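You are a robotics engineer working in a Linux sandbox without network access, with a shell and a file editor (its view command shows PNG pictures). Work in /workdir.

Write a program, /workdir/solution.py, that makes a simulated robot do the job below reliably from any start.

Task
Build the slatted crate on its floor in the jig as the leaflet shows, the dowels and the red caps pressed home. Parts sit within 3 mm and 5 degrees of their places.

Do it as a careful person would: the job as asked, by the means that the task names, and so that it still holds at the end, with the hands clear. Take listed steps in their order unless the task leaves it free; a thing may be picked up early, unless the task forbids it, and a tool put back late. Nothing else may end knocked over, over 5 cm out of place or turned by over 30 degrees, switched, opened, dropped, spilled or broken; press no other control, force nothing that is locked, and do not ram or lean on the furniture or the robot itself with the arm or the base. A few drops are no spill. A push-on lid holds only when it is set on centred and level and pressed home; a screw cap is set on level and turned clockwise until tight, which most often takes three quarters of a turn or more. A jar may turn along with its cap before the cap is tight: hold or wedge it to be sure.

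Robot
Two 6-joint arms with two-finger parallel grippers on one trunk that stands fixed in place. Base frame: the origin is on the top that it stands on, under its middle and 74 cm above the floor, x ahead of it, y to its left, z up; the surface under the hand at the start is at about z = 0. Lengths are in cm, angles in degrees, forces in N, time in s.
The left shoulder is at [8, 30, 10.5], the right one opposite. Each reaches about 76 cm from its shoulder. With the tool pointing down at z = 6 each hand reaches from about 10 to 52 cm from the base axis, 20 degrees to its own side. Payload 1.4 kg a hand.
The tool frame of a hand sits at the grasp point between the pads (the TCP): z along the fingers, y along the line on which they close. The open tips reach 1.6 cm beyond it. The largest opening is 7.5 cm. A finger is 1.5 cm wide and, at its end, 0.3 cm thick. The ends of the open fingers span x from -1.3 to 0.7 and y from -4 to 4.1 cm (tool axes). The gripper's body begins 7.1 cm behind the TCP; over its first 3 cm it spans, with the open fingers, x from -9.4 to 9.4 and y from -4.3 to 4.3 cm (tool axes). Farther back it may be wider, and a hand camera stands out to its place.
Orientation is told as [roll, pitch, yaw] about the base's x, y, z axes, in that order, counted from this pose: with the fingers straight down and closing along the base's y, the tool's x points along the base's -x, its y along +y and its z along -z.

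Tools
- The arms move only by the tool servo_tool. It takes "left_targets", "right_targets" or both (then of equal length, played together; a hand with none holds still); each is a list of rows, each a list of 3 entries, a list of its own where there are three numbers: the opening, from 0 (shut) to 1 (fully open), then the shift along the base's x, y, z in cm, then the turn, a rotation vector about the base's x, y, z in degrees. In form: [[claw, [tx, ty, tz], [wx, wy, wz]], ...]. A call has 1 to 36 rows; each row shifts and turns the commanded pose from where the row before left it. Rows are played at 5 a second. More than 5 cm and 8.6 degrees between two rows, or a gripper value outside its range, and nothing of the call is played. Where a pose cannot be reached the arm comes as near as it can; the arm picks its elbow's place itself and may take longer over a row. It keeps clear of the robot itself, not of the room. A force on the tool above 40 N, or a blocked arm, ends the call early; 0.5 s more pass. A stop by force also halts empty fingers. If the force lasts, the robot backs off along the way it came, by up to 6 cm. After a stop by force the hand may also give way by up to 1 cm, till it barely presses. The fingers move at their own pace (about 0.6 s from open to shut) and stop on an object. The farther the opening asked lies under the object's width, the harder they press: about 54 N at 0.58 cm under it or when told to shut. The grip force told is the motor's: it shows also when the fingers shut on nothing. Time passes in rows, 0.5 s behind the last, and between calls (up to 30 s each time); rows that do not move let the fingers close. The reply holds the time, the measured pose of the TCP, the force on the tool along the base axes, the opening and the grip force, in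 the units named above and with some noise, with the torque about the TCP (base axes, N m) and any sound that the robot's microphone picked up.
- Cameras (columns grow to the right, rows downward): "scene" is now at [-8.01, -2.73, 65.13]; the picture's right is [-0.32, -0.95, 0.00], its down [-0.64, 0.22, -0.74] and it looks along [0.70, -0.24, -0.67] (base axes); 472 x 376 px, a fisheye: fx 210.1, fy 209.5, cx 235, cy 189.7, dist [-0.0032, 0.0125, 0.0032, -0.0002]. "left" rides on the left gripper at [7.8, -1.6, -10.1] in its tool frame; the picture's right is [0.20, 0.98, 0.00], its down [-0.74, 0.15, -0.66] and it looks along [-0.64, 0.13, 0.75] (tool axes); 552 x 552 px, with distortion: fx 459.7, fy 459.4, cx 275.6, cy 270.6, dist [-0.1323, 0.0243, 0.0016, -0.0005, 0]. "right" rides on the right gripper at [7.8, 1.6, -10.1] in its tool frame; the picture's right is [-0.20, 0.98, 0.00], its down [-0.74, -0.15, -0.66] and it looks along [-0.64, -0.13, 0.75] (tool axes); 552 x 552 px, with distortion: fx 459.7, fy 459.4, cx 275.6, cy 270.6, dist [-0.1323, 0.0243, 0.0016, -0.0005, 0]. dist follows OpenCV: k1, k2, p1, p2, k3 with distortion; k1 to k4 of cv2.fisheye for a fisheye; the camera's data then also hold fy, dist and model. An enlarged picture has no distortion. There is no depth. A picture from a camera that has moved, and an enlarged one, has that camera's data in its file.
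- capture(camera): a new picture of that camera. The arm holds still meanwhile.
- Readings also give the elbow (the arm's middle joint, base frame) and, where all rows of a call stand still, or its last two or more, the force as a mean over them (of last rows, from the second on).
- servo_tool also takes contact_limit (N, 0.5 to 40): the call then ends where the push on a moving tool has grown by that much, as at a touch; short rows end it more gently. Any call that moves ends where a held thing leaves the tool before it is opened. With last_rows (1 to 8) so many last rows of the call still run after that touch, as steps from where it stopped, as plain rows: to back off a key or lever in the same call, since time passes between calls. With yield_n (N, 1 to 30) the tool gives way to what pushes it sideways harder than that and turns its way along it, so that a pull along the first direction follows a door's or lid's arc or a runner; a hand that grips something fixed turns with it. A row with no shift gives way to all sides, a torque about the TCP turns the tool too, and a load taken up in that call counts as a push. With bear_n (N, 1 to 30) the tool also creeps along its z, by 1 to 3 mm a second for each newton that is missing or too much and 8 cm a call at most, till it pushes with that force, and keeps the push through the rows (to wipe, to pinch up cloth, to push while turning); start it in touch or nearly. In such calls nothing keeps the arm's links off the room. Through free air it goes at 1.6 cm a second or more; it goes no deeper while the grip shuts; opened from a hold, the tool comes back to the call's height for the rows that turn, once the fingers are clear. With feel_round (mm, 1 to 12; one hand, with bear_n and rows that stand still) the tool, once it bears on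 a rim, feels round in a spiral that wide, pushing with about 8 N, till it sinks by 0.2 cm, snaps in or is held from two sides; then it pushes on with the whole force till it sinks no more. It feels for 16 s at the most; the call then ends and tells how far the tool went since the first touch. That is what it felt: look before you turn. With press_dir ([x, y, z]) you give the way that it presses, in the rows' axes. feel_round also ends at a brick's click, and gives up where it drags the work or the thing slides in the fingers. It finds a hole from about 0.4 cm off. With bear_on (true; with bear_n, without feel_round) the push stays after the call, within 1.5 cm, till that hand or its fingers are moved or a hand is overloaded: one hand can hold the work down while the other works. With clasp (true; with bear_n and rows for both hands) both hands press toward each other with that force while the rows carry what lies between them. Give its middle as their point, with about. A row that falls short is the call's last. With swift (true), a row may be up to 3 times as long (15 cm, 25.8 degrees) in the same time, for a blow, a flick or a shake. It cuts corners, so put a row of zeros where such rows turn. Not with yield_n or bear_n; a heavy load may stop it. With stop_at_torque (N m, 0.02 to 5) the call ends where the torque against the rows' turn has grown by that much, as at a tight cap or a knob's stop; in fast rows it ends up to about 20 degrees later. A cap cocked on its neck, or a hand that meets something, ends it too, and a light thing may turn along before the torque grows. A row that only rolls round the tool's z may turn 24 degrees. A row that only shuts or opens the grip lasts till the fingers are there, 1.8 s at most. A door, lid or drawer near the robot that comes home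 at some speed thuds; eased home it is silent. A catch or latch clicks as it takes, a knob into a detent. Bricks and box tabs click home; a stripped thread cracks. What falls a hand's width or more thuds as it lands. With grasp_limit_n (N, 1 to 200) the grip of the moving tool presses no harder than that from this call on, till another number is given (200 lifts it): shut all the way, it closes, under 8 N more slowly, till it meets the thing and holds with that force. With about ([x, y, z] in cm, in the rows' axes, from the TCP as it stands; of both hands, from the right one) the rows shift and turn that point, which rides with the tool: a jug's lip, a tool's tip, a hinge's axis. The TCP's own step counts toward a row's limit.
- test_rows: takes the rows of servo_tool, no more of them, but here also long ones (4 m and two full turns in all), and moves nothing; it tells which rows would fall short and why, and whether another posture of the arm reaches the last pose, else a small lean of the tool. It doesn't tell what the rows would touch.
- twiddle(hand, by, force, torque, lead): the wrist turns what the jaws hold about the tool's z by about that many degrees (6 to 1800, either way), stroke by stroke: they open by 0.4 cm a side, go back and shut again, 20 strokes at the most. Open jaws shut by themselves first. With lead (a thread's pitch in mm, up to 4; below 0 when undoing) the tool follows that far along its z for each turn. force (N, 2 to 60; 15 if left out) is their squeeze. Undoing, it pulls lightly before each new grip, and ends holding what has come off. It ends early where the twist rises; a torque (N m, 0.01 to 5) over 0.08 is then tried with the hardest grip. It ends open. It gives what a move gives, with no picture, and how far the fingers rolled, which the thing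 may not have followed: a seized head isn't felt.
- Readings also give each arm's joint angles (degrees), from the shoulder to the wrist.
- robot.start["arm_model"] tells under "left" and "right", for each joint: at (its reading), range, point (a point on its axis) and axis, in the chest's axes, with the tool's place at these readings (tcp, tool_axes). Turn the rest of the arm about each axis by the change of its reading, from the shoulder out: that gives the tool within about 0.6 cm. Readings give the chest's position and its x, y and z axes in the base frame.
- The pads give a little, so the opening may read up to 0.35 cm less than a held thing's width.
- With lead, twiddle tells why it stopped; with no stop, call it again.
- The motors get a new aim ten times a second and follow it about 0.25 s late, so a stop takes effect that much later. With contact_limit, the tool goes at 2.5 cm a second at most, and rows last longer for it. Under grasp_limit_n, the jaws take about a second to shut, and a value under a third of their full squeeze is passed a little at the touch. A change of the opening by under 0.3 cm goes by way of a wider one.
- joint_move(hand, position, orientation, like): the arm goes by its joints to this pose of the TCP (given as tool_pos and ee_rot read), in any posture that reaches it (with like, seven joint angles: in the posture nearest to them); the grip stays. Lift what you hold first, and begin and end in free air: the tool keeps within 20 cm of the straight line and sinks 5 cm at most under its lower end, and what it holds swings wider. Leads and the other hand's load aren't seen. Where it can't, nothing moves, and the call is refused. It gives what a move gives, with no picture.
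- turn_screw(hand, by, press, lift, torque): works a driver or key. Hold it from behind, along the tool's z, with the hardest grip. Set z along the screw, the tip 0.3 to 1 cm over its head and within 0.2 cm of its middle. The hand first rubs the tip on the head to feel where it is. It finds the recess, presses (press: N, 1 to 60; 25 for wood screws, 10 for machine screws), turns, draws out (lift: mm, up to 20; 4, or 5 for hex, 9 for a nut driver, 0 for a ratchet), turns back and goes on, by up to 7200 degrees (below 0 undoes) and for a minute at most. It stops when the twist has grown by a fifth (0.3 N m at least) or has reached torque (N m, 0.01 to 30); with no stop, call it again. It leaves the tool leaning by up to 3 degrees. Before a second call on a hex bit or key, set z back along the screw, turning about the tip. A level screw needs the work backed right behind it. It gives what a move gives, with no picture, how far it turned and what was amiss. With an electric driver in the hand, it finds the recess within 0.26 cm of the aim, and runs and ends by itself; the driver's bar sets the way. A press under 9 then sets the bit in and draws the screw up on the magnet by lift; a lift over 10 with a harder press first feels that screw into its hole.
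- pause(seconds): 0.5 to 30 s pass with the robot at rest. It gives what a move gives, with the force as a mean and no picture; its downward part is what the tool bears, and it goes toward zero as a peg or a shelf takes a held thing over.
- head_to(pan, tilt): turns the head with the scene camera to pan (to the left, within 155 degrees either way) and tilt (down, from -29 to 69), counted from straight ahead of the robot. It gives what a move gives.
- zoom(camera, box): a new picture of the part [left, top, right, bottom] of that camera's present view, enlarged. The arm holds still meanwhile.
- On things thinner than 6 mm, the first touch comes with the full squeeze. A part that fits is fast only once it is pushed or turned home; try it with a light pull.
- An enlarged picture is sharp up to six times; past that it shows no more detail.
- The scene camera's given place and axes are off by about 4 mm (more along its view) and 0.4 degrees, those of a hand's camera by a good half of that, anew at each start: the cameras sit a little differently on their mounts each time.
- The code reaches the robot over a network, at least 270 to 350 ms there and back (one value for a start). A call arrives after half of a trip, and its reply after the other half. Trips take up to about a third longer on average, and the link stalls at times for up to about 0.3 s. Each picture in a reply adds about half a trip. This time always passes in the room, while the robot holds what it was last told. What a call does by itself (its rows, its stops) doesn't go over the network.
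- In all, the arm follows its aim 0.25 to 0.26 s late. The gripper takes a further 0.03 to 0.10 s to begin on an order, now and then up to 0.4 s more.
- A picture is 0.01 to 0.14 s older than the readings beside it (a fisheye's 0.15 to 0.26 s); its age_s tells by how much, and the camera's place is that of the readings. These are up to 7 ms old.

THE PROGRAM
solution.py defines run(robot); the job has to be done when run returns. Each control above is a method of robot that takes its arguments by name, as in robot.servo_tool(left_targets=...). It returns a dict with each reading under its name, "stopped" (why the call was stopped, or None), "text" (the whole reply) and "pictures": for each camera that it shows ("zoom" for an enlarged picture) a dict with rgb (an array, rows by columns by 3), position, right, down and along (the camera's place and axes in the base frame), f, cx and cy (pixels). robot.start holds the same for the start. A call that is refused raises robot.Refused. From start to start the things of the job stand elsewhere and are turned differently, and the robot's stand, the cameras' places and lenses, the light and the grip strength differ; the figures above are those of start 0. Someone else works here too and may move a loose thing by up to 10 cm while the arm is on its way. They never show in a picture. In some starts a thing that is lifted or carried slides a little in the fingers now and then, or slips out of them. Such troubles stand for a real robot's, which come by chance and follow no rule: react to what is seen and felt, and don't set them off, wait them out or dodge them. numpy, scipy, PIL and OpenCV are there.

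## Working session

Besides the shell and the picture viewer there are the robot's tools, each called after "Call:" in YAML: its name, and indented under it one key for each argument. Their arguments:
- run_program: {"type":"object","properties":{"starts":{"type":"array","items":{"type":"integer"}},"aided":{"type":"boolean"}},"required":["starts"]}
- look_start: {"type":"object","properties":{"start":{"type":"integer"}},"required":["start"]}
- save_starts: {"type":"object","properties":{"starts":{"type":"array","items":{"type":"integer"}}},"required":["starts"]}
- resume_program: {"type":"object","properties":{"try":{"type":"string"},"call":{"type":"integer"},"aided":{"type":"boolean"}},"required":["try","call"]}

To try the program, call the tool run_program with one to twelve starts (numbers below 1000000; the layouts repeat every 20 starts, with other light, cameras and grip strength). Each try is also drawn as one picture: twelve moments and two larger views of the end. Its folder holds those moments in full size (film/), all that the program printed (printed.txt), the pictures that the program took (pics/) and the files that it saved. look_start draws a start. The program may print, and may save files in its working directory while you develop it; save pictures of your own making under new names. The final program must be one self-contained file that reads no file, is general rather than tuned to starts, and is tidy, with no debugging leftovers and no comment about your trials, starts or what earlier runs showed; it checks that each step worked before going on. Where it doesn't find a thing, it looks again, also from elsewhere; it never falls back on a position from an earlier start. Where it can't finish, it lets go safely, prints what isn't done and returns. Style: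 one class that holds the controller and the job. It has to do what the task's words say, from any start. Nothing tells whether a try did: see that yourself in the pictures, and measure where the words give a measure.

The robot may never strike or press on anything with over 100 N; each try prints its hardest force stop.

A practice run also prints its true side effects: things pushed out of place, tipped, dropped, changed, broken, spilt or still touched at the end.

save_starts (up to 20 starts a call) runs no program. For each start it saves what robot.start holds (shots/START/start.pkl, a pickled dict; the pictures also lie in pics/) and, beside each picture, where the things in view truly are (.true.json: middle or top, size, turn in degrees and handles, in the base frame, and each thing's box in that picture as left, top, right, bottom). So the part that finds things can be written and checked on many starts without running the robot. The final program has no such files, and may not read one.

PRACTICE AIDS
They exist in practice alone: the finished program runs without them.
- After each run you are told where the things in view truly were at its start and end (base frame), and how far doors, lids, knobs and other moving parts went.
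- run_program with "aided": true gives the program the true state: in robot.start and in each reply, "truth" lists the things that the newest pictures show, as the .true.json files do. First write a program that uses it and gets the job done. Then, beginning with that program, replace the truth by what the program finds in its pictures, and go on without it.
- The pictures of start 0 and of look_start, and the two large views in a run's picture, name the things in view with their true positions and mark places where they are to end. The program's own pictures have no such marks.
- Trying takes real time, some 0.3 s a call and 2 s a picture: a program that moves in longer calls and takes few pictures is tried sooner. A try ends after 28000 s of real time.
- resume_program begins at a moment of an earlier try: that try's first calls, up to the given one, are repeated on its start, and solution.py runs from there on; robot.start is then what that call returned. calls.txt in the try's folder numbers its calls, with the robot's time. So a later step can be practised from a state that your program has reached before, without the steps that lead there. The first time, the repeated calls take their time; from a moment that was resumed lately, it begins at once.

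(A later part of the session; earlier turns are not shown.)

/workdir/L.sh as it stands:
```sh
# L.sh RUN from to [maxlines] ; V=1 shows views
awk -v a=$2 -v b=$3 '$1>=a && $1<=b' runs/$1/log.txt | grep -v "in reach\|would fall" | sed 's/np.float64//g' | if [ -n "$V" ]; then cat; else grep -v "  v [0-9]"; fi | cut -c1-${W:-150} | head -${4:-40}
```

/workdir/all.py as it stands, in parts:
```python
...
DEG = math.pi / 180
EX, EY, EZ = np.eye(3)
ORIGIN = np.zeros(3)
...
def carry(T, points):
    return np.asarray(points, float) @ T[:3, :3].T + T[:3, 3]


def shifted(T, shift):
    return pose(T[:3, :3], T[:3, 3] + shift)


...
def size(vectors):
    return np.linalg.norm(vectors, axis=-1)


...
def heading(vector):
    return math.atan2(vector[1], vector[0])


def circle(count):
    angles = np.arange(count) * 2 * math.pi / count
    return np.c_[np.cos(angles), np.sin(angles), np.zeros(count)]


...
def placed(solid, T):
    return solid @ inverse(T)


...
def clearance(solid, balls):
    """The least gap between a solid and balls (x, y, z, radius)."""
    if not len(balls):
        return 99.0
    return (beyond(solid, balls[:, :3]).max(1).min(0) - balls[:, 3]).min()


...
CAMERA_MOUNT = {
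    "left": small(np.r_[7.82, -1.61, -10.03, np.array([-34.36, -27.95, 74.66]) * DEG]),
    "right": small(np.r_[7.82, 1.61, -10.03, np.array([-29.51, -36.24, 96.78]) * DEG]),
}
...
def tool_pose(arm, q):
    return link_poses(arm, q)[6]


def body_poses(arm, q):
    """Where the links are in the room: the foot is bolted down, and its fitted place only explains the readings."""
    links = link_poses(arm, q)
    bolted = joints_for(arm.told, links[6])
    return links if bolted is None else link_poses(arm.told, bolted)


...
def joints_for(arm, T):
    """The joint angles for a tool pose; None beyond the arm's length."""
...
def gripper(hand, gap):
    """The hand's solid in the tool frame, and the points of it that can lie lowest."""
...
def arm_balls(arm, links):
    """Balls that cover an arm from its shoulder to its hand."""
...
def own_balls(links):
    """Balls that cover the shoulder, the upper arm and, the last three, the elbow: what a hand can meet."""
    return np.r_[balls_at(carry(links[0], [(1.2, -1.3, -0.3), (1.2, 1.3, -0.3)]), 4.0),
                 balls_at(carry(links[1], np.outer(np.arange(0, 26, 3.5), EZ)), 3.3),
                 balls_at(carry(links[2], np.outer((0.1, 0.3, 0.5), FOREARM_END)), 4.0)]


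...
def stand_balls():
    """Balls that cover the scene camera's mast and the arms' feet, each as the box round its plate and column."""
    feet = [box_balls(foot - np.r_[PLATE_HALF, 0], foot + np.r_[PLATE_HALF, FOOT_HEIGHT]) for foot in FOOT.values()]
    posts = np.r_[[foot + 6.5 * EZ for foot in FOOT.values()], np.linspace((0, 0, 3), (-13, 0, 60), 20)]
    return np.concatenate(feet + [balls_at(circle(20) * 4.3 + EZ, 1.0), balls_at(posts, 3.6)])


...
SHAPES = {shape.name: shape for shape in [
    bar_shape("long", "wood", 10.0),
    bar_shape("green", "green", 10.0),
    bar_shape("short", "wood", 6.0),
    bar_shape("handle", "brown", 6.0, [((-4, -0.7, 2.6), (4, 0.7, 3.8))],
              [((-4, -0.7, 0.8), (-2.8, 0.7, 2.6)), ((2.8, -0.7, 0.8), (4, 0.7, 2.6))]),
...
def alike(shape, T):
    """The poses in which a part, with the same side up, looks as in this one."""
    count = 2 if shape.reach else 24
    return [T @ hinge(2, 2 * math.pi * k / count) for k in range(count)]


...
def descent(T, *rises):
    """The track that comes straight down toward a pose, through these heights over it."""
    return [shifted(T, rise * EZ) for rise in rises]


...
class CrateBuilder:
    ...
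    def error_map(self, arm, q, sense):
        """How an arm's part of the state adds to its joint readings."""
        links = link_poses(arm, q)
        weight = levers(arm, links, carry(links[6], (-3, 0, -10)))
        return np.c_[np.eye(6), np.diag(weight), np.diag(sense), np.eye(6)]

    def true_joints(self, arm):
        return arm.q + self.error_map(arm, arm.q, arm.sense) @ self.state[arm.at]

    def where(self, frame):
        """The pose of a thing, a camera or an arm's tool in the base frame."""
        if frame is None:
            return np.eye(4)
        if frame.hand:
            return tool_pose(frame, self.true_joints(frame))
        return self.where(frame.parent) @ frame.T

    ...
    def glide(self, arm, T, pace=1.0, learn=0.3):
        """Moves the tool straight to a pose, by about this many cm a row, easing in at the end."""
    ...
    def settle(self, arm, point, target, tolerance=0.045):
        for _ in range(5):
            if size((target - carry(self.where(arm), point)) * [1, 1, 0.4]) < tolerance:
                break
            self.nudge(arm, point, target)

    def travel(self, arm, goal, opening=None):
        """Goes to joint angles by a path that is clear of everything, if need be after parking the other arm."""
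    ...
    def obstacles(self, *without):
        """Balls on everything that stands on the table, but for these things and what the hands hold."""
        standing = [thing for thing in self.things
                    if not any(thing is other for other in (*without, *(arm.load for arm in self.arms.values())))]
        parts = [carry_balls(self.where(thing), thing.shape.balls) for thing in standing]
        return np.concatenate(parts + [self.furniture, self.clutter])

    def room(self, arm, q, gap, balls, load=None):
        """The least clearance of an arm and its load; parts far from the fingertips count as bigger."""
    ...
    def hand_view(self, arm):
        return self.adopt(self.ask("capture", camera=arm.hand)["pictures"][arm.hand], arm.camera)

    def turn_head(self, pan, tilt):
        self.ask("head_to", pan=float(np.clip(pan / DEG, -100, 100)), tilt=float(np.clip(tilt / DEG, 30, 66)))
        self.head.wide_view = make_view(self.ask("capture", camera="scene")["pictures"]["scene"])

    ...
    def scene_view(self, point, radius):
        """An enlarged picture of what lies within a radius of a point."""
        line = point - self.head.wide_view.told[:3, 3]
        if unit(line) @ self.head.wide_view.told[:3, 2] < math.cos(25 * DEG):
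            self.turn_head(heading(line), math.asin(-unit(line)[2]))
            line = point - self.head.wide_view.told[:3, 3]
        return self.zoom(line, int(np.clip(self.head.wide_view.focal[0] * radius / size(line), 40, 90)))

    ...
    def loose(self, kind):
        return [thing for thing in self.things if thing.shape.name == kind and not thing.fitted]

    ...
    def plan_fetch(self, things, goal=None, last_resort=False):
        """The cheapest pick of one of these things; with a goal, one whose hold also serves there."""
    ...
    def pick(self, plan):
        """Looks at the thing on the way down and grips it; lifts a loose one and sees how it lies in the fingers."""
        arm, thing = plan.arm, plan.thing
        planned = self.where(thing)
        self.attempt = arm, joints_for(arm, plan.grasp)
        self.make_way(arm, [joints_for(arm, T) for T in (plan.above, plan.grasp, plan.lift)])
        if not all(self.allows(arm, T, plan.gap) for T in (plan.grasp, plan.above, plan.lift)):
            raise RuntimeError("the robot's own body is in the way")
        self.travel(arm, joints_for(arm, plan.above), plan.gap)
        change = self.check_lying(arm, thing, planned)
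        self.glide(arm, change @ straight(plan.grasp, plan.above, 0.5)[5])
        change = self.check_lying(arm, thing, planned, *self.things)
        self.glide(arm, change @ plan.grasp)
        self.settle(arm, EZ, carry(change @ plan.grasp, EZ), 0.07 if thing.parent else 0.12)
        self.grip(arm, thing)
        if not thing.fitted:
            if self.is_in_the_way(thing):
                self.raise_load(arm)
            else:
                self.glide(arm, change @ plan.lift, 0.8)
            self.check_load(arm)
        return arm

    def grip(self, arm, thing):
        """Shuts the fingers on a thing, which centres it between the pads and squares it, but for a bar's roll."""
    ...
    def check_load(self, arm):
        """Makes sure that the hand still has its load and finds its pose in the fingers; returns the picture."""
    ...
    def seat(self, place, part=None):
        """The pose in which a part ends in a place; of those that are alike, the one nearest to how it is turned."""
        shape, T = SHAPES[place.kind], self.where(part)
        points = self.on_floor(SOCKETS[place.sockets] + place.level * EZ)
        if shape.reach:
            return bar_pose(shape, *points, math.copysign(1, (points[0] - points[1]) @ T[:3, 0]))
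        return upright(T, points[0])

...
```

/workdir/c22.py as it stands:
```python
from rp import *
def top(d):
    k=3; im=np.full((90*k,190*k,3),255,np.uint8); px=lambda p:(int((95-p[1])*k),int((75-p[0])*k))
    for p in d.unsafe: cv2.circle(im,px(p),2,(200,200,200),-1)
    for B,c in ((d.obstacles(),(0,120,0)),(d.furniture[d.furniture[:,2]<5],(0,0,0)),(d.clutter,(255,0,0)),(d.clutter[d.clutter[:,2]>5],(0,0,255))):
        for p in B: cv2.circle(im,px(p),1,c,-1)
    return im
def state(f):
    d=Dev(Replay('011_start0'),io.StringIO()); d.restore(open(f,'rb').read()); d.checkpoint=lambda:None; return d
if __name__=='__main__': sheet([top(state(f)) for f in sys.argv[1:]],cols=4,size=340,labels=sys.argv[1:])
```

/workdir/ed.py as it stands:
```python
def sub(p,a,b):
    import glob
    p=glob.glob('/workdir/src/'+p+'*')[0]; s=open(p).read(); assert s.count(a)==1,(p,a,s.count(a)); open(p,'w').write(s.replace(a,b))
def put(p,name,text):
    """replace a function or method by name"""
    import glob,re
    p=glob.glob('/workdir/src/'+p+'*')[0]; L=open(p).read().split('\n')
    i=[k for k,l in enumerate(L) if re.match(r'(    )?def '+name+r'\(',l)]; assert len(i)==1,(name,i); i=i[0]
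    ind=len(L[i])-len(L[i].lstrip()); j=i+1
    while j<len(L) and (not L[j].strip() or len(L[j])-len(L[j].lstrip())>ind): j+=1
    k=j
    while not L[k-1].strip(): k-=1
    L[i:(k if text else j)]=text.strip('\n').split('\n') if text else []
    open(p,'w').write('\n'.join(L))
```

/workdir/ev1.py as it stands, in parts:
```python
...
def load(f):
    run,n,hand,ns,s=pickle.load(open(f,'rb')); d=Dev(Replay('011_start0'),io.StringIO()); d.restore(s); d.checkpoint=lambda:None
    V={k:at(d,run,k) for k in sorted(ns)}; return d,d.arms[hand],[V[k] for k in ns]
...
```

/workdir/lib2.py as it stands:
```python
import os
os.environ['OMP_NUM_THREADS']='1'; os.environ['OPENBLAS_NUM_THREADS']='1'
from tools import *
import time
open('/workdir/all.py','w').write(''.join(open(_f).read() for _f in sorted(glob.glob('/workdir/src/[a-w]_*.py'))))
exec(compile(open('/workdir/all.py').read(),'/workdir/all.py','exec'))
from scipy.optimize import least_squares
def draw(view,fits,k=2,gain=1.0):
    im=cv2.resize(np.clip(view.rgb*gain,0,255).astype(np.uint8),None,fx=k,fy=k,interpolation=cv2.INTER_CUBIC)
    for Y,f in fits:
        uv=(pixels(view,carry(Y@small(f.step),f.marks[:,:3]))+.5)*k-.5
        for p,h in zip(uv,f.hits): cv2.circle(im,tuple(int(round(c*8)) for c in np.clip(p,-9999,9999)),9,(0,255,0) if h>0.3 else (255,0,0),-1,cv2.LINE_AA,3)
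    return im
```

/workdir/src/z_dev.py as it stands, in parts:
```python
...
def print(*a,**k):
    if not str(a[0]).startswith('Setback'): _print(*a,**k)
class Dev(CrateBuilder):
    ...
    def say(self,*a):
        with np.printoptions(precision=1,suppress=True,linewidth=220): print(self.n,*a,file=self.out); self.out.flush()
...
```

View /workdir/v/a.png

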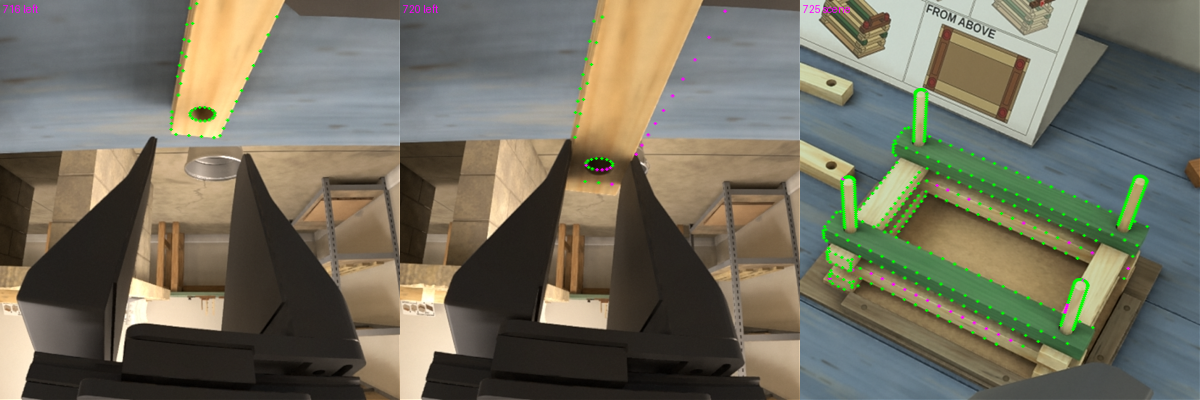

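```bash
cd /workdir; cat > c79.py <<'E'
from c22 import *
np.set_printoptions(precision=1,suppress=True,linewidth=200)
L=pickle.load(open('runs/034_start714/log.pkl','rb')); M={m[3]:m for m in pickle.load(open('runs/034_start714/moves.pkl','rb'))}
for e in L[712:728]:
    r=e[3]
    if e[1]=='servo_tool': print(e[0],np.delete(r['left_joint angles'],2),M[e[0]][6]/DEG if e[0] in M else '',r['left_elbow'],[l for l in r['text'].split('\n') if 'left joints allow' in l])
print(np.delete(r['right_joint angles'],2),r['right_elbow'],r['right_tool_pos'])
print([j['range'] for j in L[0][3]['arm_model']['left']['joints']] if 'joints' in L[0][3]['arm_model']['left'] else L[0][3]['arm_model']['left'])
d=state('runs/034_start714/state722.pkl'); arm=d.arms['left']; q=d.true_joints(arm); print(q/DEG,arm.offset/DEG)
links=body_poses(arm,q); G=placed(gripper('left',2.4).solid,links[6]); o=d.arms['right']; ob=arm_balls(o,body_poses(o,d.true_joints(o)))
for k in range(len(G)): print(k,[round(clearance(G[k:k+1],B),1) for B in (ob,stand_balls(),own_balls(links),d.parked_balls['right'])],end='')
print(links[6][:3,3],carry(links[6],CAMERA_MOUNT['left'][:3,3]),[l[:3,3] for l in links[3:6]])
E
python c79.py; grep -n "^def gripper" -A24 src/a_*.py; grep -n "^def arm_solid" -A28 src/a_*.py
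```

```text
713 [  91.7   44.9   52.1   81.8   55.6 -100.1] [  91.8   45.1   52.2   81.7   55.1 -100.6] [5.4, 9.38, 29.21] ["left joints allow a turn about the tool's z of: [10.0, -20.0]"]
715 [ 91.6  44.8  57.6  77.1  55.6 -99.9] [ 91.6  44.3  58.1  76.1  55.6 -99.2] [5.4, 9.38, 29.21] ["left joints allow a turn about the tool's z of: [10.0, -50.0]"]
717 [ 92.   45.1  63.   70.9  55.6 -99.4] [ 91.9  45.1  63.6  70.1  55.5 -99.1] [5.31, 9.3, 29.11] ["left joints allow a turn about the tool's z of: [10.0, -30.0]"]
718 [ 92.   44.9  63.6  70.5  55.6 -99.2]  [5.3, 9.42, 29.19] ["left joints allow a turn about the tool's z of: [10.0, -50.0]"]
719 [ 91.5  46.1  53.   81.3  56.2 -99.9] [  91.3   45.2   52.    82.4   55.6 -100.4] [5.39, 9.02, 28.79] ["left joints allow a turn about the tool's z of: [10.0, -20.0]"]
722 [ 91.4  45.7  53.4  80.4  56.4 -97.5]  [5.51, 9.09, 28.9] ["left joints allow a turn about the tool's z of: [20.0, -30.0]"]
723 [ 91.6  48.4  48.5  84.7  56.9 -99.1]  [5.41, 8.3, 27.99] ["left joints allow a turn about the tool's z of: [10.0, -10.0]"]
724 [ 91.4  48.3  47.2  85.9  56.9 -99.2] [ 91.2  45.8  46.4  87.4  56.9 -99.2] [5.5, 8.3, 28.13] ["left joints allow a turn about the tool's z of: [10.0, 0.0]"]
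726 [ 84.2  43.8  46.1  83.8  61.5 -94.5]  [8.0, 9.8, 29.61] ["left joints allow a turn about the tool's z of: [20.0, -10.0]"]
727 [ 84.3  43.8  46.6  83.8  61.  -94.8]  [8.0, 9.8, 29.61] ["left joints allow a turn about the tool's z of: [20.0, -10.0]"]
[-110.5   24.4   39.6   76.1   89.    -0.8] [1.49, -42.1, 34.5] [-9.33, -71.61, 29.43]
{'at': [0.22, 24.78, 0.0, 72.95, 81.78, 89.49, 0.74], 'range': [[-148.0, 173.0], [-88.0, 118.0], [0.0, 0.0], [2.0, 175.0], [-88.0, 88.0], [2.0, 178.0], [-118.0, 118.0]], 'point': [[6.0, 30.0, -4.09], [8.0, 29.99, 0.0], [8.0, 29.99, 0.0], [19.06, 29.95, 23.97], [44.15, 29.85, 26.63], [48.16, 29.83, 19.26], [44.24, 29.82, 15.7]], 'axis': [[0.0, 0.0, -1.0], [0.0039, 1.0, 0.0], [0.0, 0.0, 0.0], [0.0039, 1.0, 0.0], [0.0039, 1.0, 0.0], [1.0, -0.0039, 0.0086], [-0.0086, 0.0089, 0.9999]], 'slides': [False, False, False, False, False, False, False], 'tcp': [39.95, 29.66, 2.56], 'tool_axes': [[-0.9999, -0.0089, -0.0085], [-0.0088, 0.9999, -0.0089], [0.0086, -0.0089, -0.9999]]}
[  92.    47.1   53.4   80.7   58.6 -100.4] [ 0.7  1.3  0.1  0.2  2.2 -2.8]
0 [np.float64(6.8), np.float64(2.6), np.float64(17.2), np.float64(6.9)]1 [np.float64(5.4), np.float64(2.6), np.float64(11.8), np.float64(5.5)]2 [np.float64(5.4), np.float64(7.7), np.float64(11.8), np.float64(5.5)]3 [np.float64(9.8), np.float64(3.3), np.float64(16.8), np.float64(9.9)]4 [np.float64(9.8), np.float64(3.3), np.float64(11.4), np.float64(9.9)]5 [np.float64(9.8), np.float64(7.4), np.float64(11.4), np.float64(9.9)]6 [np.float64(4.1), np.float64(3.4), np.float64(8.5), np.float64(4.2)]7 [np.float64(8.6), np.float64(6.2), np.float64(6.0), np.float64(8.6)]8 [np.float64(9.1), np.float64(6.0), np.float64(7.8), np.float64(9.2)]9 [np.float64(7.9), np.float64(3.4), np.float64(13.4), np.float64(8.0)][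 -0.4 -17.1   5.9] [ 11.5 -17.5  10.7] [array([  4.1, -16.9,  29.9]), array([  4.1, -16.8,  22.6]), array([  4.1, -16.8,  22.6])]
306:def gripper(hand, gap):
307-    """The hand's solid in the tool frame, and the points of it that can lie lowest."""
308-    side = -SIDE[hand]
309-    finger = placed(FINGER_SOLID, pose(p=(0, gap / 2, 0)))
310-    camera = corners((-1.35, -1.35, -2.7), (1.35, 1.35, 0.05))
311-    strut = placed(block((1, -0.6, -12.7), (12.5, 0.6, -10.7)), hinge(2, side * 0.137, (-4.4, 0, 0)))
312-    solid = np.r_[finger, finger * [1, -1, 1, 1], PALM_SOLID, strut,
313-                  placed(block(camera[0], camera[-1]), CAMERA_MOUNT[hand])]
314-    tips = corners((-0.7, -gap / 2 - 0.28, 1.65), (0.65, gap / 2 + 0.28, 1.65))[::2]
315-    wide = max(4.5, gap / 2 + 2)
316-    bulges = np.r_[corners((-9.8, -wide, -9.2), (0.8, wide, -5.1)), carry(CAMERA_MOUNT[hand], camera)]
317-    return Record(solid=solid, tips=tips, bulges=bulges)
318-
319-
320-def arm_solid(links):
321-    return np.concatenate([placed(solid, T) for solid, T in zip(LINK_SOLIDS, links)])
322-
323-
324-def arm_balls(arm, links):
325-    """Balls that cover an arm from its shoulder to its hand."""
326-    spans = [(0, (1.2, -1.3, -0.3), (1.2, 1.3, -0.3), 2, 4), (1, (0, 0, 0), (0, 0, 21), 5, 3.7),
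327-             (2, (0, 0, 0), (-6, 0, 6), 3, 5.5), (2, (-6, 0, 10), (-6, 0, 24.5), 5, 4.2),
328-             (3, (-6, 0, 7), (0, 0, 7), 3, 4), (6, (-4.4, 0, -14), (-4.4, 0, -8), 3, 4),
329-             (6, (-7.5, 0, -7), (-1.5, 0, -7), 3, 5.5), (6, (-2, 0, -3), (0, 0, 0), 2, 4),
330-             (6, (1, 0, -11.5), (8.6, -1.8 * SIDE[arm.hand], -11), 3, 2.3)]
320:def arm_solid(links):
321-    return np.concatenate([placed(solid, T) for solid, T in zip(LINK_SOLIDS, links)])
322-
323-
324-def arm_balls(arm, links):
325-    """Balls that cover an arm from its shoulder to its hand."""
326-    spans = [(0, (1.2, -1.3, -0.3), (1.2, 1.3, -0.3), 2, 4), (1, (0, 0, 0), (0, 0, 21), 5, 3.7),
327-             (2, (0, 0, 0), (-6, 0, 6), 3, 5.5), (2, (-6, 0, 10), (-6, 0, 24.5), 5, 4.2),
328-             (3, (-6, 0, 7), (0, 0, 7), 3, 4), (6, (-4.4, 0, -14), (-4.4, 0, -8), 3, 4),
329-             (6, (-7.5, 0, -7), (-1.5, 0, -7), 3, 5.5), (6, (-2, 0, -3), (0, 0, 0), 2, 4),
330-             (6, (1, 0, -11.5), (8.6, -1.8 * SIDE[arm.hand], -11), 3, 2.3)]
331-    return np.concatenate([balls_at(carry(links[k], np.linspace(a, b, n)), r) for k, a, b, n, r in spans])
332-
333-
334-def own_balls(links):
335-    """Balls that cover the shoulder, the upper arm and, the last three, the elbow: what a hand can meet."""
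336-    return np.r_[balls_at(carry(links[0], [(1.2, -1.3, -0.3), (1.2, 1.3, -0.3)]), 4.0),
337-                 balls_at(carry(links[1], np.outer(np.arange(0, 26, 3.5), EZ)), 3.3),
338-                 balls_at(carry(links[2], np.outer((0.1, 0.3, 0.5), FOREARM_END)), 4.0)]
339-
340-
341-def elbow_room(points):
342-    """How far points on the table are outside the zone round the arms' feet in which no hand can grip."""
343-    offsets = np.abs([(points - foot)[..., :2] for foot in FOOT.values()])
344-    return np.minimum(size((offsets - PLATE_HALF).clip(0)) - 3.2, size(offsets) - 11.6).min(0)
345-
346-
347-@lru_cache(maxsize=None)
348-def stand_balls():
```

```bash
cd /workdir; cat > c80.py <<'E'
from c22 import *
import re
np.set_printoptions(precision=1,suppress=True,linewidth=200)
for run in sorted(glob.glob('runs/0[123]*')):
    if not os.path.exists(run+'/log.txt') or not os.path.exists(run+'/log.pkl'): continue
    L=None; T=open(run+'/log.txt').read()
    for m in re.finditer(r'(\d+) pick (\w+) (\w+) \[ *(\S+) +(\S+)',T):
        n,h,k,x,y=int(m[1]),m[2],m[3],float(m[4]),float(m[5])
        if x<(13 if k!='cap' else 9) and abs(y)<30:
            L=L or pickle.load(open(run+'/log.pkl','rb'))
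            S=[e for e in L[n:n+40] if e[1]=='servo_tool' and h+'_targets' in e[2] and e[2][h+'_targets'][0][0]==0][:3]
            if len(S)==3: print(run[5:],n,h[0],k,x,y,[e[3][h+'_tool_pos'] for e in S[:2]],S[1][3][h+'_wrist_force'][2],str(S[2][3]['stopped'])[-20:])
E
python c80.py | sort -k5,5n | head -32; python vv.py 034_start714 714 716 720 raw=1 cols=3 size=400
```

```text
034_start703 1077 r cap -3.4 -17.9 [[-5.8, -16.55, 3.07], [-5.7, -16.47, 9.78]] -1.6 None
027_start503 1106 r cap 1.6 -14.4 [[-0.51, -12.85, 3.04], [0.09, -14.25, 8.74]] -2.6 None
022_start313 933 l cap 2.5 14.2 [[1.37, 13.13, 2.64], [1.48, 13.08, 9.11]] -2.7 None
034_start713 1057 l cap 2.5 14.2 [[1.28, 13.1, 2.64], [1.73, 14.53, 8.4]] -1.0 None
022_start314 697 l short 4.4 -18.4 [[0.54, -17.1, 3.51], [0.94, -17.09, 6.8]] -30.2 now the measured one
034_start714 707 l short 4.5 -18.4 [[-1.45, -16.66, 3.63], [-0.89, -16.61, 7.24]] -20.8 now the measured one
021_start317 799 l handle 4.6 13.5 [[5.75, 13.87, 2.28], [6.01, 13.91, 8.83]] -1.3 None
030_start614 696 l short 4.6 -18.5 [[-1.39, -16.71, 3.62], [-0.86, -16.79, 7.2]] -24.1 now the measured one
034_start717 718 l handle 4.6 13.5 [[5.79, 13.74, 2.33], [5.97, 15.29, 7.74]] -3.3 None
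018_start217 901 l handle 4.7 13.6 [[5.77, 13.87, 2.33], [5.99, 13.87, 8.93]] -2.0 None
022_start311 1043 l cap 4.9 14.1 [[3.92, 14.19, 2.44], [3.96, 14.23, 8.92]] -2.7 None
030_start611 1070 r cap 4.9 14.1 [[2.39, 16.22, 3.52], [2.51, 16.03, 8.37]] -2.4 None
030_start611 1080 r cap 4.9 14.1 [[2.39, 16.22, 3.52], [2.51, 16.03, 8.37]] -2.4 None
034_start714 884 r short 5.1 -17.9 [[2.33, -16.89, 2.41], [2.78, -16.94, 8.99]] -2.1 None
030_start608 874 l cap 5.2 13.4 [[5.42, 12.95, 2.43], [5.65, 12.96, 8.94]] -2.9 None
030_start608 832 l cap 7.4 6.6 [[7.59, 6.22, 2.52], [7.84, 6.18, 9.12]] -2.2 None
034_start708 875 l cap 7.4 6.5 [[7.75, 6.15, 2.61], [7.92, 6.17, 9.12]] -3.3 None
018_start208 937 l cap 7.5 6.5 [[7.7, 6.19, 2.65], [7.9, 6.3, 9.12]] -2.3 None
022_start308 866 l cap 7.5 6.5 [[7.66, 6.11, 2.5], [7.83, 6.2, 8.98]] -3.3 None
022_start311 999 r cap 7.5 8.1 [[5.03, 9.91, 3.52], [5.37, 9.86, 9.96]] -0.8 None
030_start611 1014 l cap 7.5 8.1 [[6.59, 7.96, 2.37], [6.61, 8.03, 8.91]] -2.4 None
030_start611 1030 l cap 7.5 8.1 [[6.59, 7.96, 2.37], [6.61, 8.03, 8.91]] -2.4 None
022_start304 373 l short 7.6 -12.8 [[8.47, -12.34, 2.49], [8.67, -11.8, 8.42]] -6.4 None
027_start504 475 l short 7.6 -12.8 [[8.38, -12.39, 2.46], [8.59, -11.75, 8.36]] -7.6 None
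034_start704 452 l short 7.6 -12.9 [[8.54, -12.42, 2.5], [8.73, -11.7, 8.4]] -9.1 None
018_start204 369 l short 7.7 -12.8 [[8.52, -12.27, 2.6], [8.69, -11.69, 8.55]] -8.1 None
018_start216 398 l short 8.1 14.1 [[8.72, 15.41, 1.99], [8.94, 15.3, 8.53]] -2.4 None
018_start216 403 l short 8.1 14.1 [[8.72, 15.41, 1.99], [8.94, 15.3, 8.53]] -2.4 None
027_start516 422 l short 8.1 14.1 [[8.73, 15.41, 2.38], [8.88, 15.59, 8.71]] -2.4 None
022_start306 892 l cap 8.7 7.9 [[8.59, 7.59, 2.31], [8.83, 7.75, 8.76]] -1.5 None
027_start506 917 l cap 8.8 7.8 [[8.67, 7.63, 2.27], [8.84, 7.57, 8.9]] -0.7 None
027_start507 1033 l cap 8.8 14.6 [[7.92, 12.85, 2.78], [8.21, 12.95, 9.36]] -2.2 None
```

View /workdir/v/a.png

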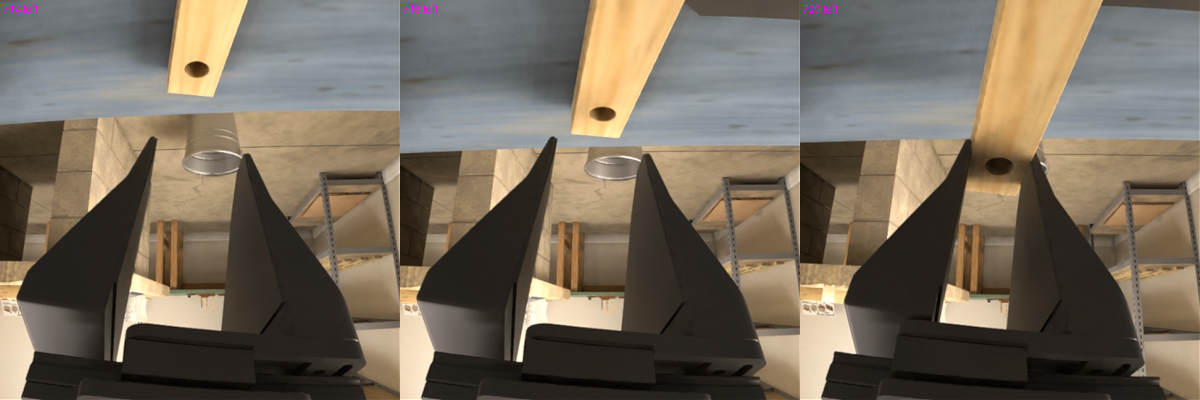

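```bash
cd /workdir; cat mk.py; grep -n "STIFFNESS =\|FRICTION_LAG =\|^PLATE_HALF\|^FOOT" src/*.py; cat > e11.py <<'E'
def exp(self):
    arm=self.arms['left']; slat=min(self.loose('short'),key=lambda t:t.T[0,3]); place=self.todo[10]
    self.say('slat',slat.T[:3,3],heading(slat.T[:3,0])/DEG,place.kind,place.sockets)
    shape, depth = SHAPES[place.kind], place.mouth - place.level
    goal=[(0,descent(T, depth + 1.2, max(depth - 2, 0.15))) for T in alike(shape, self.seat(place))]
    def rep(s): self.say('X',s,arm.q/DEG,self.moves[-1][6]/DEG,self.where(arm)[:3,3],self.reading['left_wrist_force'],arm.gap)
    q=np.array([92,45.1,63,70.9,55.6,-99.4])*DEG; q=q+self.error_map(arm,q,np.zeros(6))@self.state[arm.at]; G=tool_pose(arm,q)
    plan=self.plan_fetch([slat],goal); self.say('plan',plan and (plan.arm.hand,joints_for(plan.arm,plan.grasp)/DEG))
    if plan and plan.arm is arm: G=plan.grasp
    self.travel(arm,joints_for(arm,shifted(G,5*EZ)),3.6); rep('above')
    try:
        for z in (2,0,2,4,6): self.glide(arm,shifted(G,z*EZ),0.8); rep(z)
        self.glide(arm,G); self.settle(arm,EZ,carry(G,EZ),.12); self.grip(arm,slat); rep('grip')
        for z in (1,2,3,4,5):
            self.glide(arm,shifted(G,z*EZ),0.8); rep(z); self.hand_view(arm); self.say('X',[(t['centre'],t.get('rotation'),t) for t in self.truth if 'short' in t['name'] and t['centre'][0]<12][0][0 if z>1 else 2])
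            if self.reading['left_wrist_force'][2]<-14: break
        self.turn_head(-70*DEG,66*DEG); self.scene_view(np.array([4,-18,3.]),14); self.scene_view(np.array([4,0,30.]),14)
        for k in (1,2): self.glide(arm,shifted(G,z*EZ+k*EY),0.5); rep(('y',k))
    except RuntimeError as e: self.say('X',e); rep('stop')
    raise KeyboardInterrupt
Dev.assemble=exp
E
python mk.py e11.py
```

```text
import sys,glob,base64,zlib
s=''.join(open(f).read() for f in sorted(glob.glob('/workdir/src/[a-w]_*.py')))
if 'final' in sys.argv: s=''.join(l for l in s.splitlines(True) if '#DEV' not in l)
else:
    s+=open('/workdir/src/z_dev.py').read()
    for a in sys.argv[1:]:
        if a.endswith('.pkl'): s=s.replace('RESUME=None','RESUME=%r'%base64.b64encode(zlib.compress(open(a,'rb').read())))
        elif a.isdigit(): s=s.replace('STOP_AFTER=99','STOP_AFTER='+a)
        else: s+=open(a).read()
compile(s,'s','exec'); open('/workdir/solution.py','w').write(s); print(len(s.splitlines()),'lines')
src/a_geo.py:183:FOOT = {hand: np.array([6.0, 30 * side, 0]) for hand, side in SIDE.items()}
src/a_geo.py:184:PLATE_HALF, FOOT_HEIGHT = np.array([3.6, 10.0]), 5.4
src/a_geo.py:191:STIFFNESS = np.array([250, 370, 370, 12.5, 10, 6]) * 100.0        # N cm per radian
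src/a_geo.py:192:FRICTION_LAG = np.array([0.06, 0.18, 0.09, 0.39, 0.38, 0.48]) * DEG
src/k_model.py:4:FOOT_TILT = -1.0 * DEG
2889 lines
```

Call:
run_program:
  starts: [714]
  aided: true

```text
start 714: the program ran to its end; ended at 206 s after 107 calls; force stops 0; side effects: cr slat3a is still touched; picture: runs/035_start714/film.png
truly, at the start (base frame, cm): long drilled slat middle [19.0, 60.7, 0.8], turned -143.0 degrees; long drilled slat middle [39.6, 48.8, 0.8], turned -92.0 degrees; short drilled slat middle [27.9, -9.2, 0.8], turned -94.0 degrees; short drilled slat middle [39.8, -7.4, 0.8], turned 40.0 degrees; green slat middle [22.2, 21.5, 0.8], turned 95.0 degrees; green slat middle [44.3, 50.0, 0.8], turned -90.0 degrees; short drilled slat middle [4.5, -18.5, 0.8], turned 167.0 degrees; short drilled slat middle [55.1, -15.7, 0.8], turned 85.0 degrees; long drilled slat middle [49.1, 55.5, 0.8], turned -88.0 degrees; long drilled slat middle [33.2, 52.2, 0.8], turned -86.0 degrees; crate handle middle [11.8, 7.5, 2.3], turned -117.0 degrees; crate handle middle [63.5, 2.2, 2.3], turned 138.0 degrees; corner dowel middle [23.8, -21.0, 6.8], turned -90.0 degrees; corner dowel middle [28.8, -21.0, 6.8], turned -90.0 degrees; corner dowel middle [33.8, -21.0, 6.8], turned -90.0 degrees; corner dowel middle [38.8, -21.0, 6.8], turned -90.0 degrees
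truly, at the end (base frame, cm): long drilled slat middle [19.0, 60.7, 0.8], turned -143.0 degrees; long drilled slat middle [39.6, 48.8, 0.8], turned -92.0 degrees; short drilled slat middle [27.9, -9.2, 0.8], turned -94.0 degrees; short drilled slat middle [39.8, -7.4, 0.8], turned 40.0 degrees; green slat middle [22.2, 21.5, 0.8], turned 95.0 degrees; green slat middle [44.3, 50.0, 0.8], turned -90.0 degrees; short drilled slat middle [4.0, -17.0, 3.2], turned 164.0 degrees; short drilled slat middle [55.1, -15.7, 0.8], turned 85.0 degrees; long drilled slat middle [49.1, 55.5, 0.8], turned -88.0 degrees; long drilled slat middle [33.2, 52.2, 0.8], turned -86.0 degrees; crate handle middle [11.8, 7.5, 2.3], turned -117.0 degrees; crate handle middle [63.5, 2.2, 2.3], turned 138.0 degrees; corner dowel middle [23.8, -21.0, 6.8], turned -90.0 degrees; corner dowel middle [28.8, -21.0, 6.8], turned -90.0 degrees; corner dowel middle [33.8, -21.0, 6.8], turned -90.0 degrees; corner dowel middle [38.8, -21.0, 6.8], turned -90.0 degrees
FAIL KeyboardInterrupt() calls 107 pics 55 real 197 cpu 12 left 20
```

```bash
cd /workdir; grep "^[0-9]* \(X\|slat\|plan\)" runs/035_start714/log.txt | cut -c1-220; python vv.py 035_start714 104 105 raw=1 cols=2 size=400
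```

```text
78 slat [  4.5 -18.5   0.8] -13.311845406634403 short [0, 2]
81 plan ('left', array([  92.5,   46. ,   63.7,   70.8,   58. , -102.6]))
84 X above [  91.9   44.9   52.3   82.4   55.7 -100.2] [  92.    45.1   52.4   82.5   55.3 -100.4] [ -0.9 -17.    7.2] [-0.5, 9.0, -2.3] 3.6
85 X 2 [ 92.   44.4  59.6  75.1  55.6 -99.7] [ 92.1  44.3  59.8  74.5  55.8 -99.3] [ -0.9 -17.1   4.4] [0.2, -2.0, 1.9] 3.6
86 X 0 [ 91.9  44.7  64.   70.4  55.6 -99.7] [ 91.9  45.1  63.8  70.2  55.8 -99.7] [ -0.8 -17.1   2.3] [-0.3, 0.3, 1.9] 3.6
87 X 2 [ 91.8  44.4  60.3  74.5  55.7 -99.8] [ 91.9  44.3  59.6  75.3  55.8 -99.8] [ -0.9 -17.    4. ] [-0.2, 2.1, -2.7] 3.6
88 X 4 [ 91.6  45.   54.2  80.2  55.7 -99.9] [  91.6   44.8   54.9   80.    55.8 -100.4] [ -0.8 -17.2   6.3] [-0.6, 8.7, -1.1] 3.6
89 X 6 [  91.7   45.3   49.4   84.6   55.6 -100.2] [  91.7   45.5   49.1   85.1   55.8 -100.5] [ -0.9 -17.1   8.2] [0.0, 5.4, -3.2] 3.6
91 X grip [ 92.1  44.8  63.8  70.3  55.6 -99.4] [ 92.1  45.1  63.8  70.2  55.8 -99.2] [ -0.9 -17.2   2.3] [0.8, -6.9, 6.0] 2.35
92 X 1 [ 91.7  44.7  61.9  72.6  55.6 -99.9] [  91.7   44.5   61.7   73.1   55.8 -100.3] [ -0.8 -17.1   3.1] [0.5, -8.1, 0.3] 2.35
93 X {'name': 'short drilled slat', 'centre': [4.5, -18.4, 1.6], 'size': [16.0, 2.4, 1.6], 'yaw': 167.0, 'tilt': 2, 'foot_top_z': [0.8, 2.5]}
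94 X 2 [ 91.9  44.3  60.4  74.4  55.6 -99.8] [ 91.9  44.5  59.6  75.3  55.8 -99.8] [ -0.9 -17.1   4.1] [-0.2, 1.5, -1.6] 2.35
95 X [4.5, -18.4, 2.7]
96 X 3 [ 91.8  44.9  57.2  77.7  55.7 -99.9] [ 91.8  44.7  57.4  77.6  55.8 -99.9] [ -0.9 -17.    5.1] [-1.1, 8.4, -4.7] 2.31
97 X [4.4, -18.4, 2.6]
98 X 4 [ 91.7  45.2  55.   79.8  56.3 -99.8] [ 91.6  44.4  54.9  80.   55.8 -99.9] [ -0.7 -17.    5.8] [-3.9, 10.6, -15.3] 2.31
99 X [4.3, -18.4, 2.7]
106 X ('y', 1) [ 91.9  42.2  60.2  76.1  56.4 -99.9] [ 91.9  41.3  60.5  76.9  55.3 -99.8] [ -0.7 -16.7   5.8] [0.6, -12.2, -4.4] 2.31
107 X ('y', 2) [ 92.1  38.5  65.3  74.5  55.6 -99.9] [ 92.1  38.4  65.4  74.9  55.3 -99.8] [ -0.9 -15.5   6.4] [0.0, -7.4, 0.4] 2.31Traceback (most recent call last):
  File "/workdir/vv.py", line 23, in <module>
    vv(sys.argv[1],[int(a) for a in sys.argv[2:] if a.isdigit()],**kw)
    ~~^^^^^^^^^^^^^^^^^^^^^^^^^^^^^^^^^^^^^^^^^^^^^^^^^^^^^^^^^^^^^^^^
  File "/workdir/vv.py", line 6, in vv
    _,k,c,F=V[n]; view=make_view(loadpic(fs[k])); H,W=view.rgb.shape[:2]
            ~^^^
KeyError: 104
```

View /workdir/v/a.png

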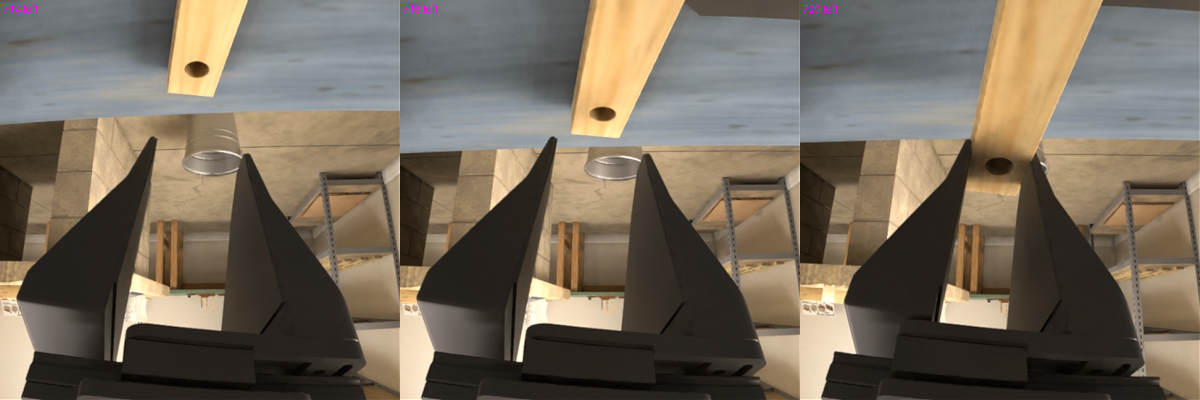

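```bash
cd /workdir; python - <<'E'
from ed import *
sub('n_','''                self.glide(arm, change @ plan.lift, 0.8)
            self.check_load(arm)
        return arm
''','''                self.glide(arm, shifted(change @ plan.lift, self.draw_out(arm)), 0.8)
            self.check_load(arm)
        return arm

    def draw_out(self, arm):
        """Slides the load sideways if it reaches under the raised plate of an arm's foot; returns that shift."""
        if clearance(placed(arm.load.shape.solid, self.where(arm.load)), stand_balls()) > 0.3:
            return ORIGIN
        T, balls = shifted(self.where(arm), 0.8 * EZ), self.obstacles()

        def worth(shift):
            q = joints_for(arm, shifted(T, shift))
            return -9 if q is None else min(self.room(arm, q, arm.gap, balls, arm.load), 0.8) - size(shift) / 20

        shift = max((length * way for length in (1, 2, 3, 4) for way in circle(12)), key=worth)
        self.say("  draw out", shift, worth(shift))  #DEV
        self.glide(arm, shifted(T, shift), 0.5, learn=0)
        return shift
''')
E
W=230 sh L.sh 034_start714 195 232 30; echo; W=230 sh L.sh 034_start714 365 410 24
```

```text
198   settled [-0.1 -0.5  0.2]
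201     v load [(0.73), (0.67)]
201   line_up [-0.4 -0.1  0.3] [0.2 0.3 0. ]
202   feed [ 0.5  0.  -0. ] [-3.3, 0.2, 0.3]
203   entered 2 [ 0.3 -0.1 -4.6]
206     v load [(0.76), (0.53)]
206   upright [5.  0.1]
216   home [(0.73), (0.47), (0.62)] [ 0.   0.1 14.5] [ 0.3  0.2 14.5]
216 SETBACK the dowel isn't in its place @ fit is_home
216 fit [('dowel', [2], -1.6)] === t 407.8 real 478
219 pick left dowel [29.2 30.   2.7] cost 0.1 gap 4.4 at [0.  0.  8.2] pitch/roll [9.9 0.1] q [ -1.  -7. 115.  64.  90.  -1.]

370   feed [-0.3 -0.2  0.7] [1.9, 2.5, 3.2]
373   likeliest [(-12, 14), (None, 13), (0, 7), (6, 7), (-24, 5)]
373   entered 3 [-3.1 -7.9 -3.9]
377   likeliest [(None, 27), (-6, 7), (0, 7), (6, 6), (12, 3)]
379     v load [False, (0.5)]
379   likeliest [(None, 32), (0, 15), (6, 8), (-6, 6), (12, 2)]
385   settled [ 0.1 -0.4 -0.1]
388   likeliest [(-6, 8), (12, 5), (0, 5), (6, 4), (54, 0)]
390     v load [False, (0.4)]
390   likeliest [(None, 22), (6, 10), (0, 10), (-6, 5), (12, 4)]
390   line_up [-7.7 -8.1  1.5] [ 3.5 -2.7 -0. ]
390 SETBACK the right arm can't get there @ fit deliver insert line_up glide
391 fit [('dowel', [3], -1.6)] === t 686.9 real 974
392 set_down right
396   likeliest [(6, 45), (0, 15), (-24, 10), (-30, 5), (-36, 5)]
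396 SETBACK the right arm can't get there @ fit deliver fetch set_down glide
397 fit [('dowel', [3], -1.6)] === t 698.2 real 1004
403   likeliest [(None, 37), (0, 17), (12, 16), (-24, 8), (-6, 7)]
405     v load [(0.47), (0.46)]
405   likeliest [(None, 35), (0, 15), (-24, 7), (6, 7), (-6, 6)]
405 insert right
```

```bash
cd /workdir; V=1 W=150 sh L.sh 034_start714 333 378 40;  python vv.py 034_start714 348 350 351 362 371 373 cols=3 size=380
```

```text
336     v 336 s f0:78 g12:80 d17:73 | d16[0,0,1] d17[0,0,0] d18[0,-1,0] d19[0,-1,0]
343   likeliest [(None, 31), (0, 12), (6, 7), (12, 6), (-12, 4)]
343     v 341 r d16:31X63 d16:32 d16:4/14X32 d16:9X68 d16:16X87 d16:19X111 d16:23/10X79 d16:22/11X77 d16:23X78 d16:27X86 d16:27X89 d16:28X64 d16:36X68
345     v 344 l f0:69 s1:72 s2:78 h3:58 h4:73 s5:76 l9:71 g12:76 c13:77 | d16[1,0,-1] d17[0,0,0] d18[1,-1,0] d19[0,-1,0]
345     v 345 s s5:82 d19:78 | d16[1,0,-1] d17[0,0,0] d18[1,-1,0] d19[0,-1,0]
345     v load [(0.45), (0.44)]
345   likeliest [(None, 31), (-12, 15), (-6, 14), (0, 12), (6, 7)]
345 insert right
351   settled [1.7 2.5 2.3]
354   likeliest [(None, 32), (0, 12), (-12, 11), (-6, 5), (6, 4)]
354     v 352 r d16:33X64 d16:32 d16:2/13X87 d16:27/10X118 d16:25X105 d16:18X108 d16:13X55 d16:21/11X72 d16:20X91 d16:14X122 d16:28X54 d16:32X65 d16:3
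356     v 355 l f0:67 s1:73 s2:77 h3:58 h4:73 s5:75 l9:71 g12:76 c13:80 | d16[0,-1,0] d17[0,0,0] d18[1,-1,0] d19[0,-1,0]
356     v 356 s f0:68 s5:83 d19:77 | d16[0,-1,0] d17[0,0,0] d18[1,-1,0] d19[0,-1,0]
356     v load [(0.43), (0.44)]
356   likeliest [(None, 30), (-12, 12), (0, 10), (-6, 6), (6, 3)]
356   line_up [1.4 3.1 2.2] [ 0.  -0.4 -0. ]
361   settled [-0.  0. -0.]
362     v 362 r d16:41 f0:62 g7:50 l8:75 l9:75 l10:24X18 c11:78 g12:81 d17:74 d18:70 | d16[0,0,0] d17[0,0,0] d18[1,-1,0] d19[0,-1,0]
364     v 363 l f0:67 s1:71 s2:76 h3:61 h4:73 s5:74 l9:70 g12:75 c13:80 | d16[0,0,0] d17[0,0,0] d18[1,-1,0] d19[0,-1,0]
364     v 364 s s5:83 d19:77 | d16[0,0,0] d17[0,0,0] d18[1,-1,0] d19[0,-1,0]
364     v load [(0.43), (0.42)]
364   likeliest [(None, 36), (-6, 17), (-12, 16), (0, 15), (6, 9)]
364   line_up [ 0.4  0.5 -0.3] [-0.1 -0.1 -0. ]
370   feed [-0.3 -0.2  0.7] [1.9, 2.5, 3.2]
373   likeliest [(-12, 14), (None, 13), (0, 7), (6, 7), (-24, 5)]
373     v 371 r d16:28X45 d16:29 d16:6/10X32 d16:23X104 d16:22X107 d16:16X112 d16:18X124 d16:12X69 d16:21X73 d16:15X105 d16:33X43 d16:26X55 d16:26X55 
373   entered 3 [-3.1 -7.9 -3.9]
377   likeliest [(None, 27), (-6, 7), (0, 7), (6, 6), (12, 3)]
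377     v 375 r d16:23/12X126 d16:15X112 d16:5X115 d16:33/12X53 d16:12/13X32 d16:13X91 d16:23X124 d16:19X114 d16:20X126 d16:19X114 d16:9X126 d16:21/9XTraceback (most recent call last):
  File "/workdir/vv.py", line 23, in <module>
    vv(sys.argv[1],[int(a) for a in sys.argv[2:] if a.isdigit()],**kw)
    ~~^^^^^^^^^^^^^^^^^^^^^^^^^^^^^^^^^^^^^^^^^^^^^^^^^^^^^^^^^^^^^^^^
  File "/workdir/vv.py", line 6, in vv
    _,k,c,F=V[n]; view=make_view(loadpic(fs[k])); H,W=view.rgb.shape[:2]
            ~^^^
KeyError: 348
```

```bash
cd /workdir; W=170 sh L.sh 034_start714 290 337 14; cat vv.py | head -24; python vv.py 034_start714 362 363 364 371 375 cols=3 size=400
```

```text
290   feed [1.2 0.7 1.3] [-5.1, -6.1, -1.9]
291   entered 1 [ 1.4  1.2 -3.1]
294     v load [(0.74), (0.71)]
294   upright [1.9 1.9]
303   home [(0.78), (0.76), (0.7)] [ 0.1 -0.  12.1] [ 0.8  0.2 12.2]
303 pick left dowel [41.4 10.   2.4] cost 0.1 gap 4.4 at [-0.   0.   8.2] pitch/roll [9.8 0.3] q [29. 32. 69. 71. 89. -1.]
314   press 12 False 0.76 [ 0.3  0.7 -3.7] [4.7, -2.6, 8.5]
315   press 17 False 0.76 [-0.2 -0.  -6. ] [2.4, -0.6, 15.1]
316   press 21 False 0.76 [-0.2  0.9 -9.1] [0.6, 0.1, 13.6]
317    ! ['heard: snap']
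317   press 25 True 0.76 [ -0.3   0.8 -12.1] [0.1, -0.1, 22.2]
320     v load [(0.55)]
320   upright [-0.1  0.5]
325   home [(0.74), (0.69)] [-0.5 -0.  -0.2] [ 0.1  0.9 -0.1]
# vv.py RUN n1 n2 ... [kind=cap] [half=70] [raw] : logged views with fitted marks
from lib2 import *
def vv(run,ns,kind=None,half=70,raw=False,cols=3,size=500,out='/workdir/v/a.png'):
    d=rundir(run); V={v[0]:v for v in pickle.load(open(d+'/views.pkl','rb'))}; fs=picfiles(d); ims=[]
    for n in ns:
        _,k,c,F=V[n]; view=make_view(loadpic(fs[k])); H,W=view.rgb.shape[:2]
        c0=np.array([W/2,H/2]); h=max(W,H)/2
        if kind:
            C=[x for x in F if x[0]==kind]
            if C:
                P=[pixels(view,carry(x[1],x[2])).mean(0) for x in C]; c0=min(P,key=lambda p:size_(p-[W/2,H/2])); h=half
        z=size/(2*h); M=np.array([[z,0,size/2-z*c0[0]],[0,z,size/2-z*c0[1]]])
        im=cv2.warpAffine(view.rgb,M,(size,size),flags=cv2.INTER_CUBIC)
        if not raw:
            for name,Y,m,hits,s,Y0 in F:
                uv=pixels(view,carry(Y,m))@M[:,:2].T+M[:,2]
                for p,hh in zip(uv,hits): cv2.circle(im,tuple(int(round(c*8)) for c in np.clip(p,-9999,9999)),8,((0,255,0) if s else (0,200,255)) if hh>0.3 else (255,0,255),-1,cv2.LINE_AA,3)
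        ims.append(im)
    sheet(ims,out,cols,labels=[f'{n} {V[n][2]}' for n in ns])
size_=size
if __name__=='__main__':
    kw=dict(a.split('=') for a in sys.argv[2:] if '=' in a); kw={k:(int(v) if v.isdigit() else v) for k,v in kw.items()}
    vv(sys.argv[1],[int(a) for a in sys.argv[2:] if a.isdigit()],**kw)
```

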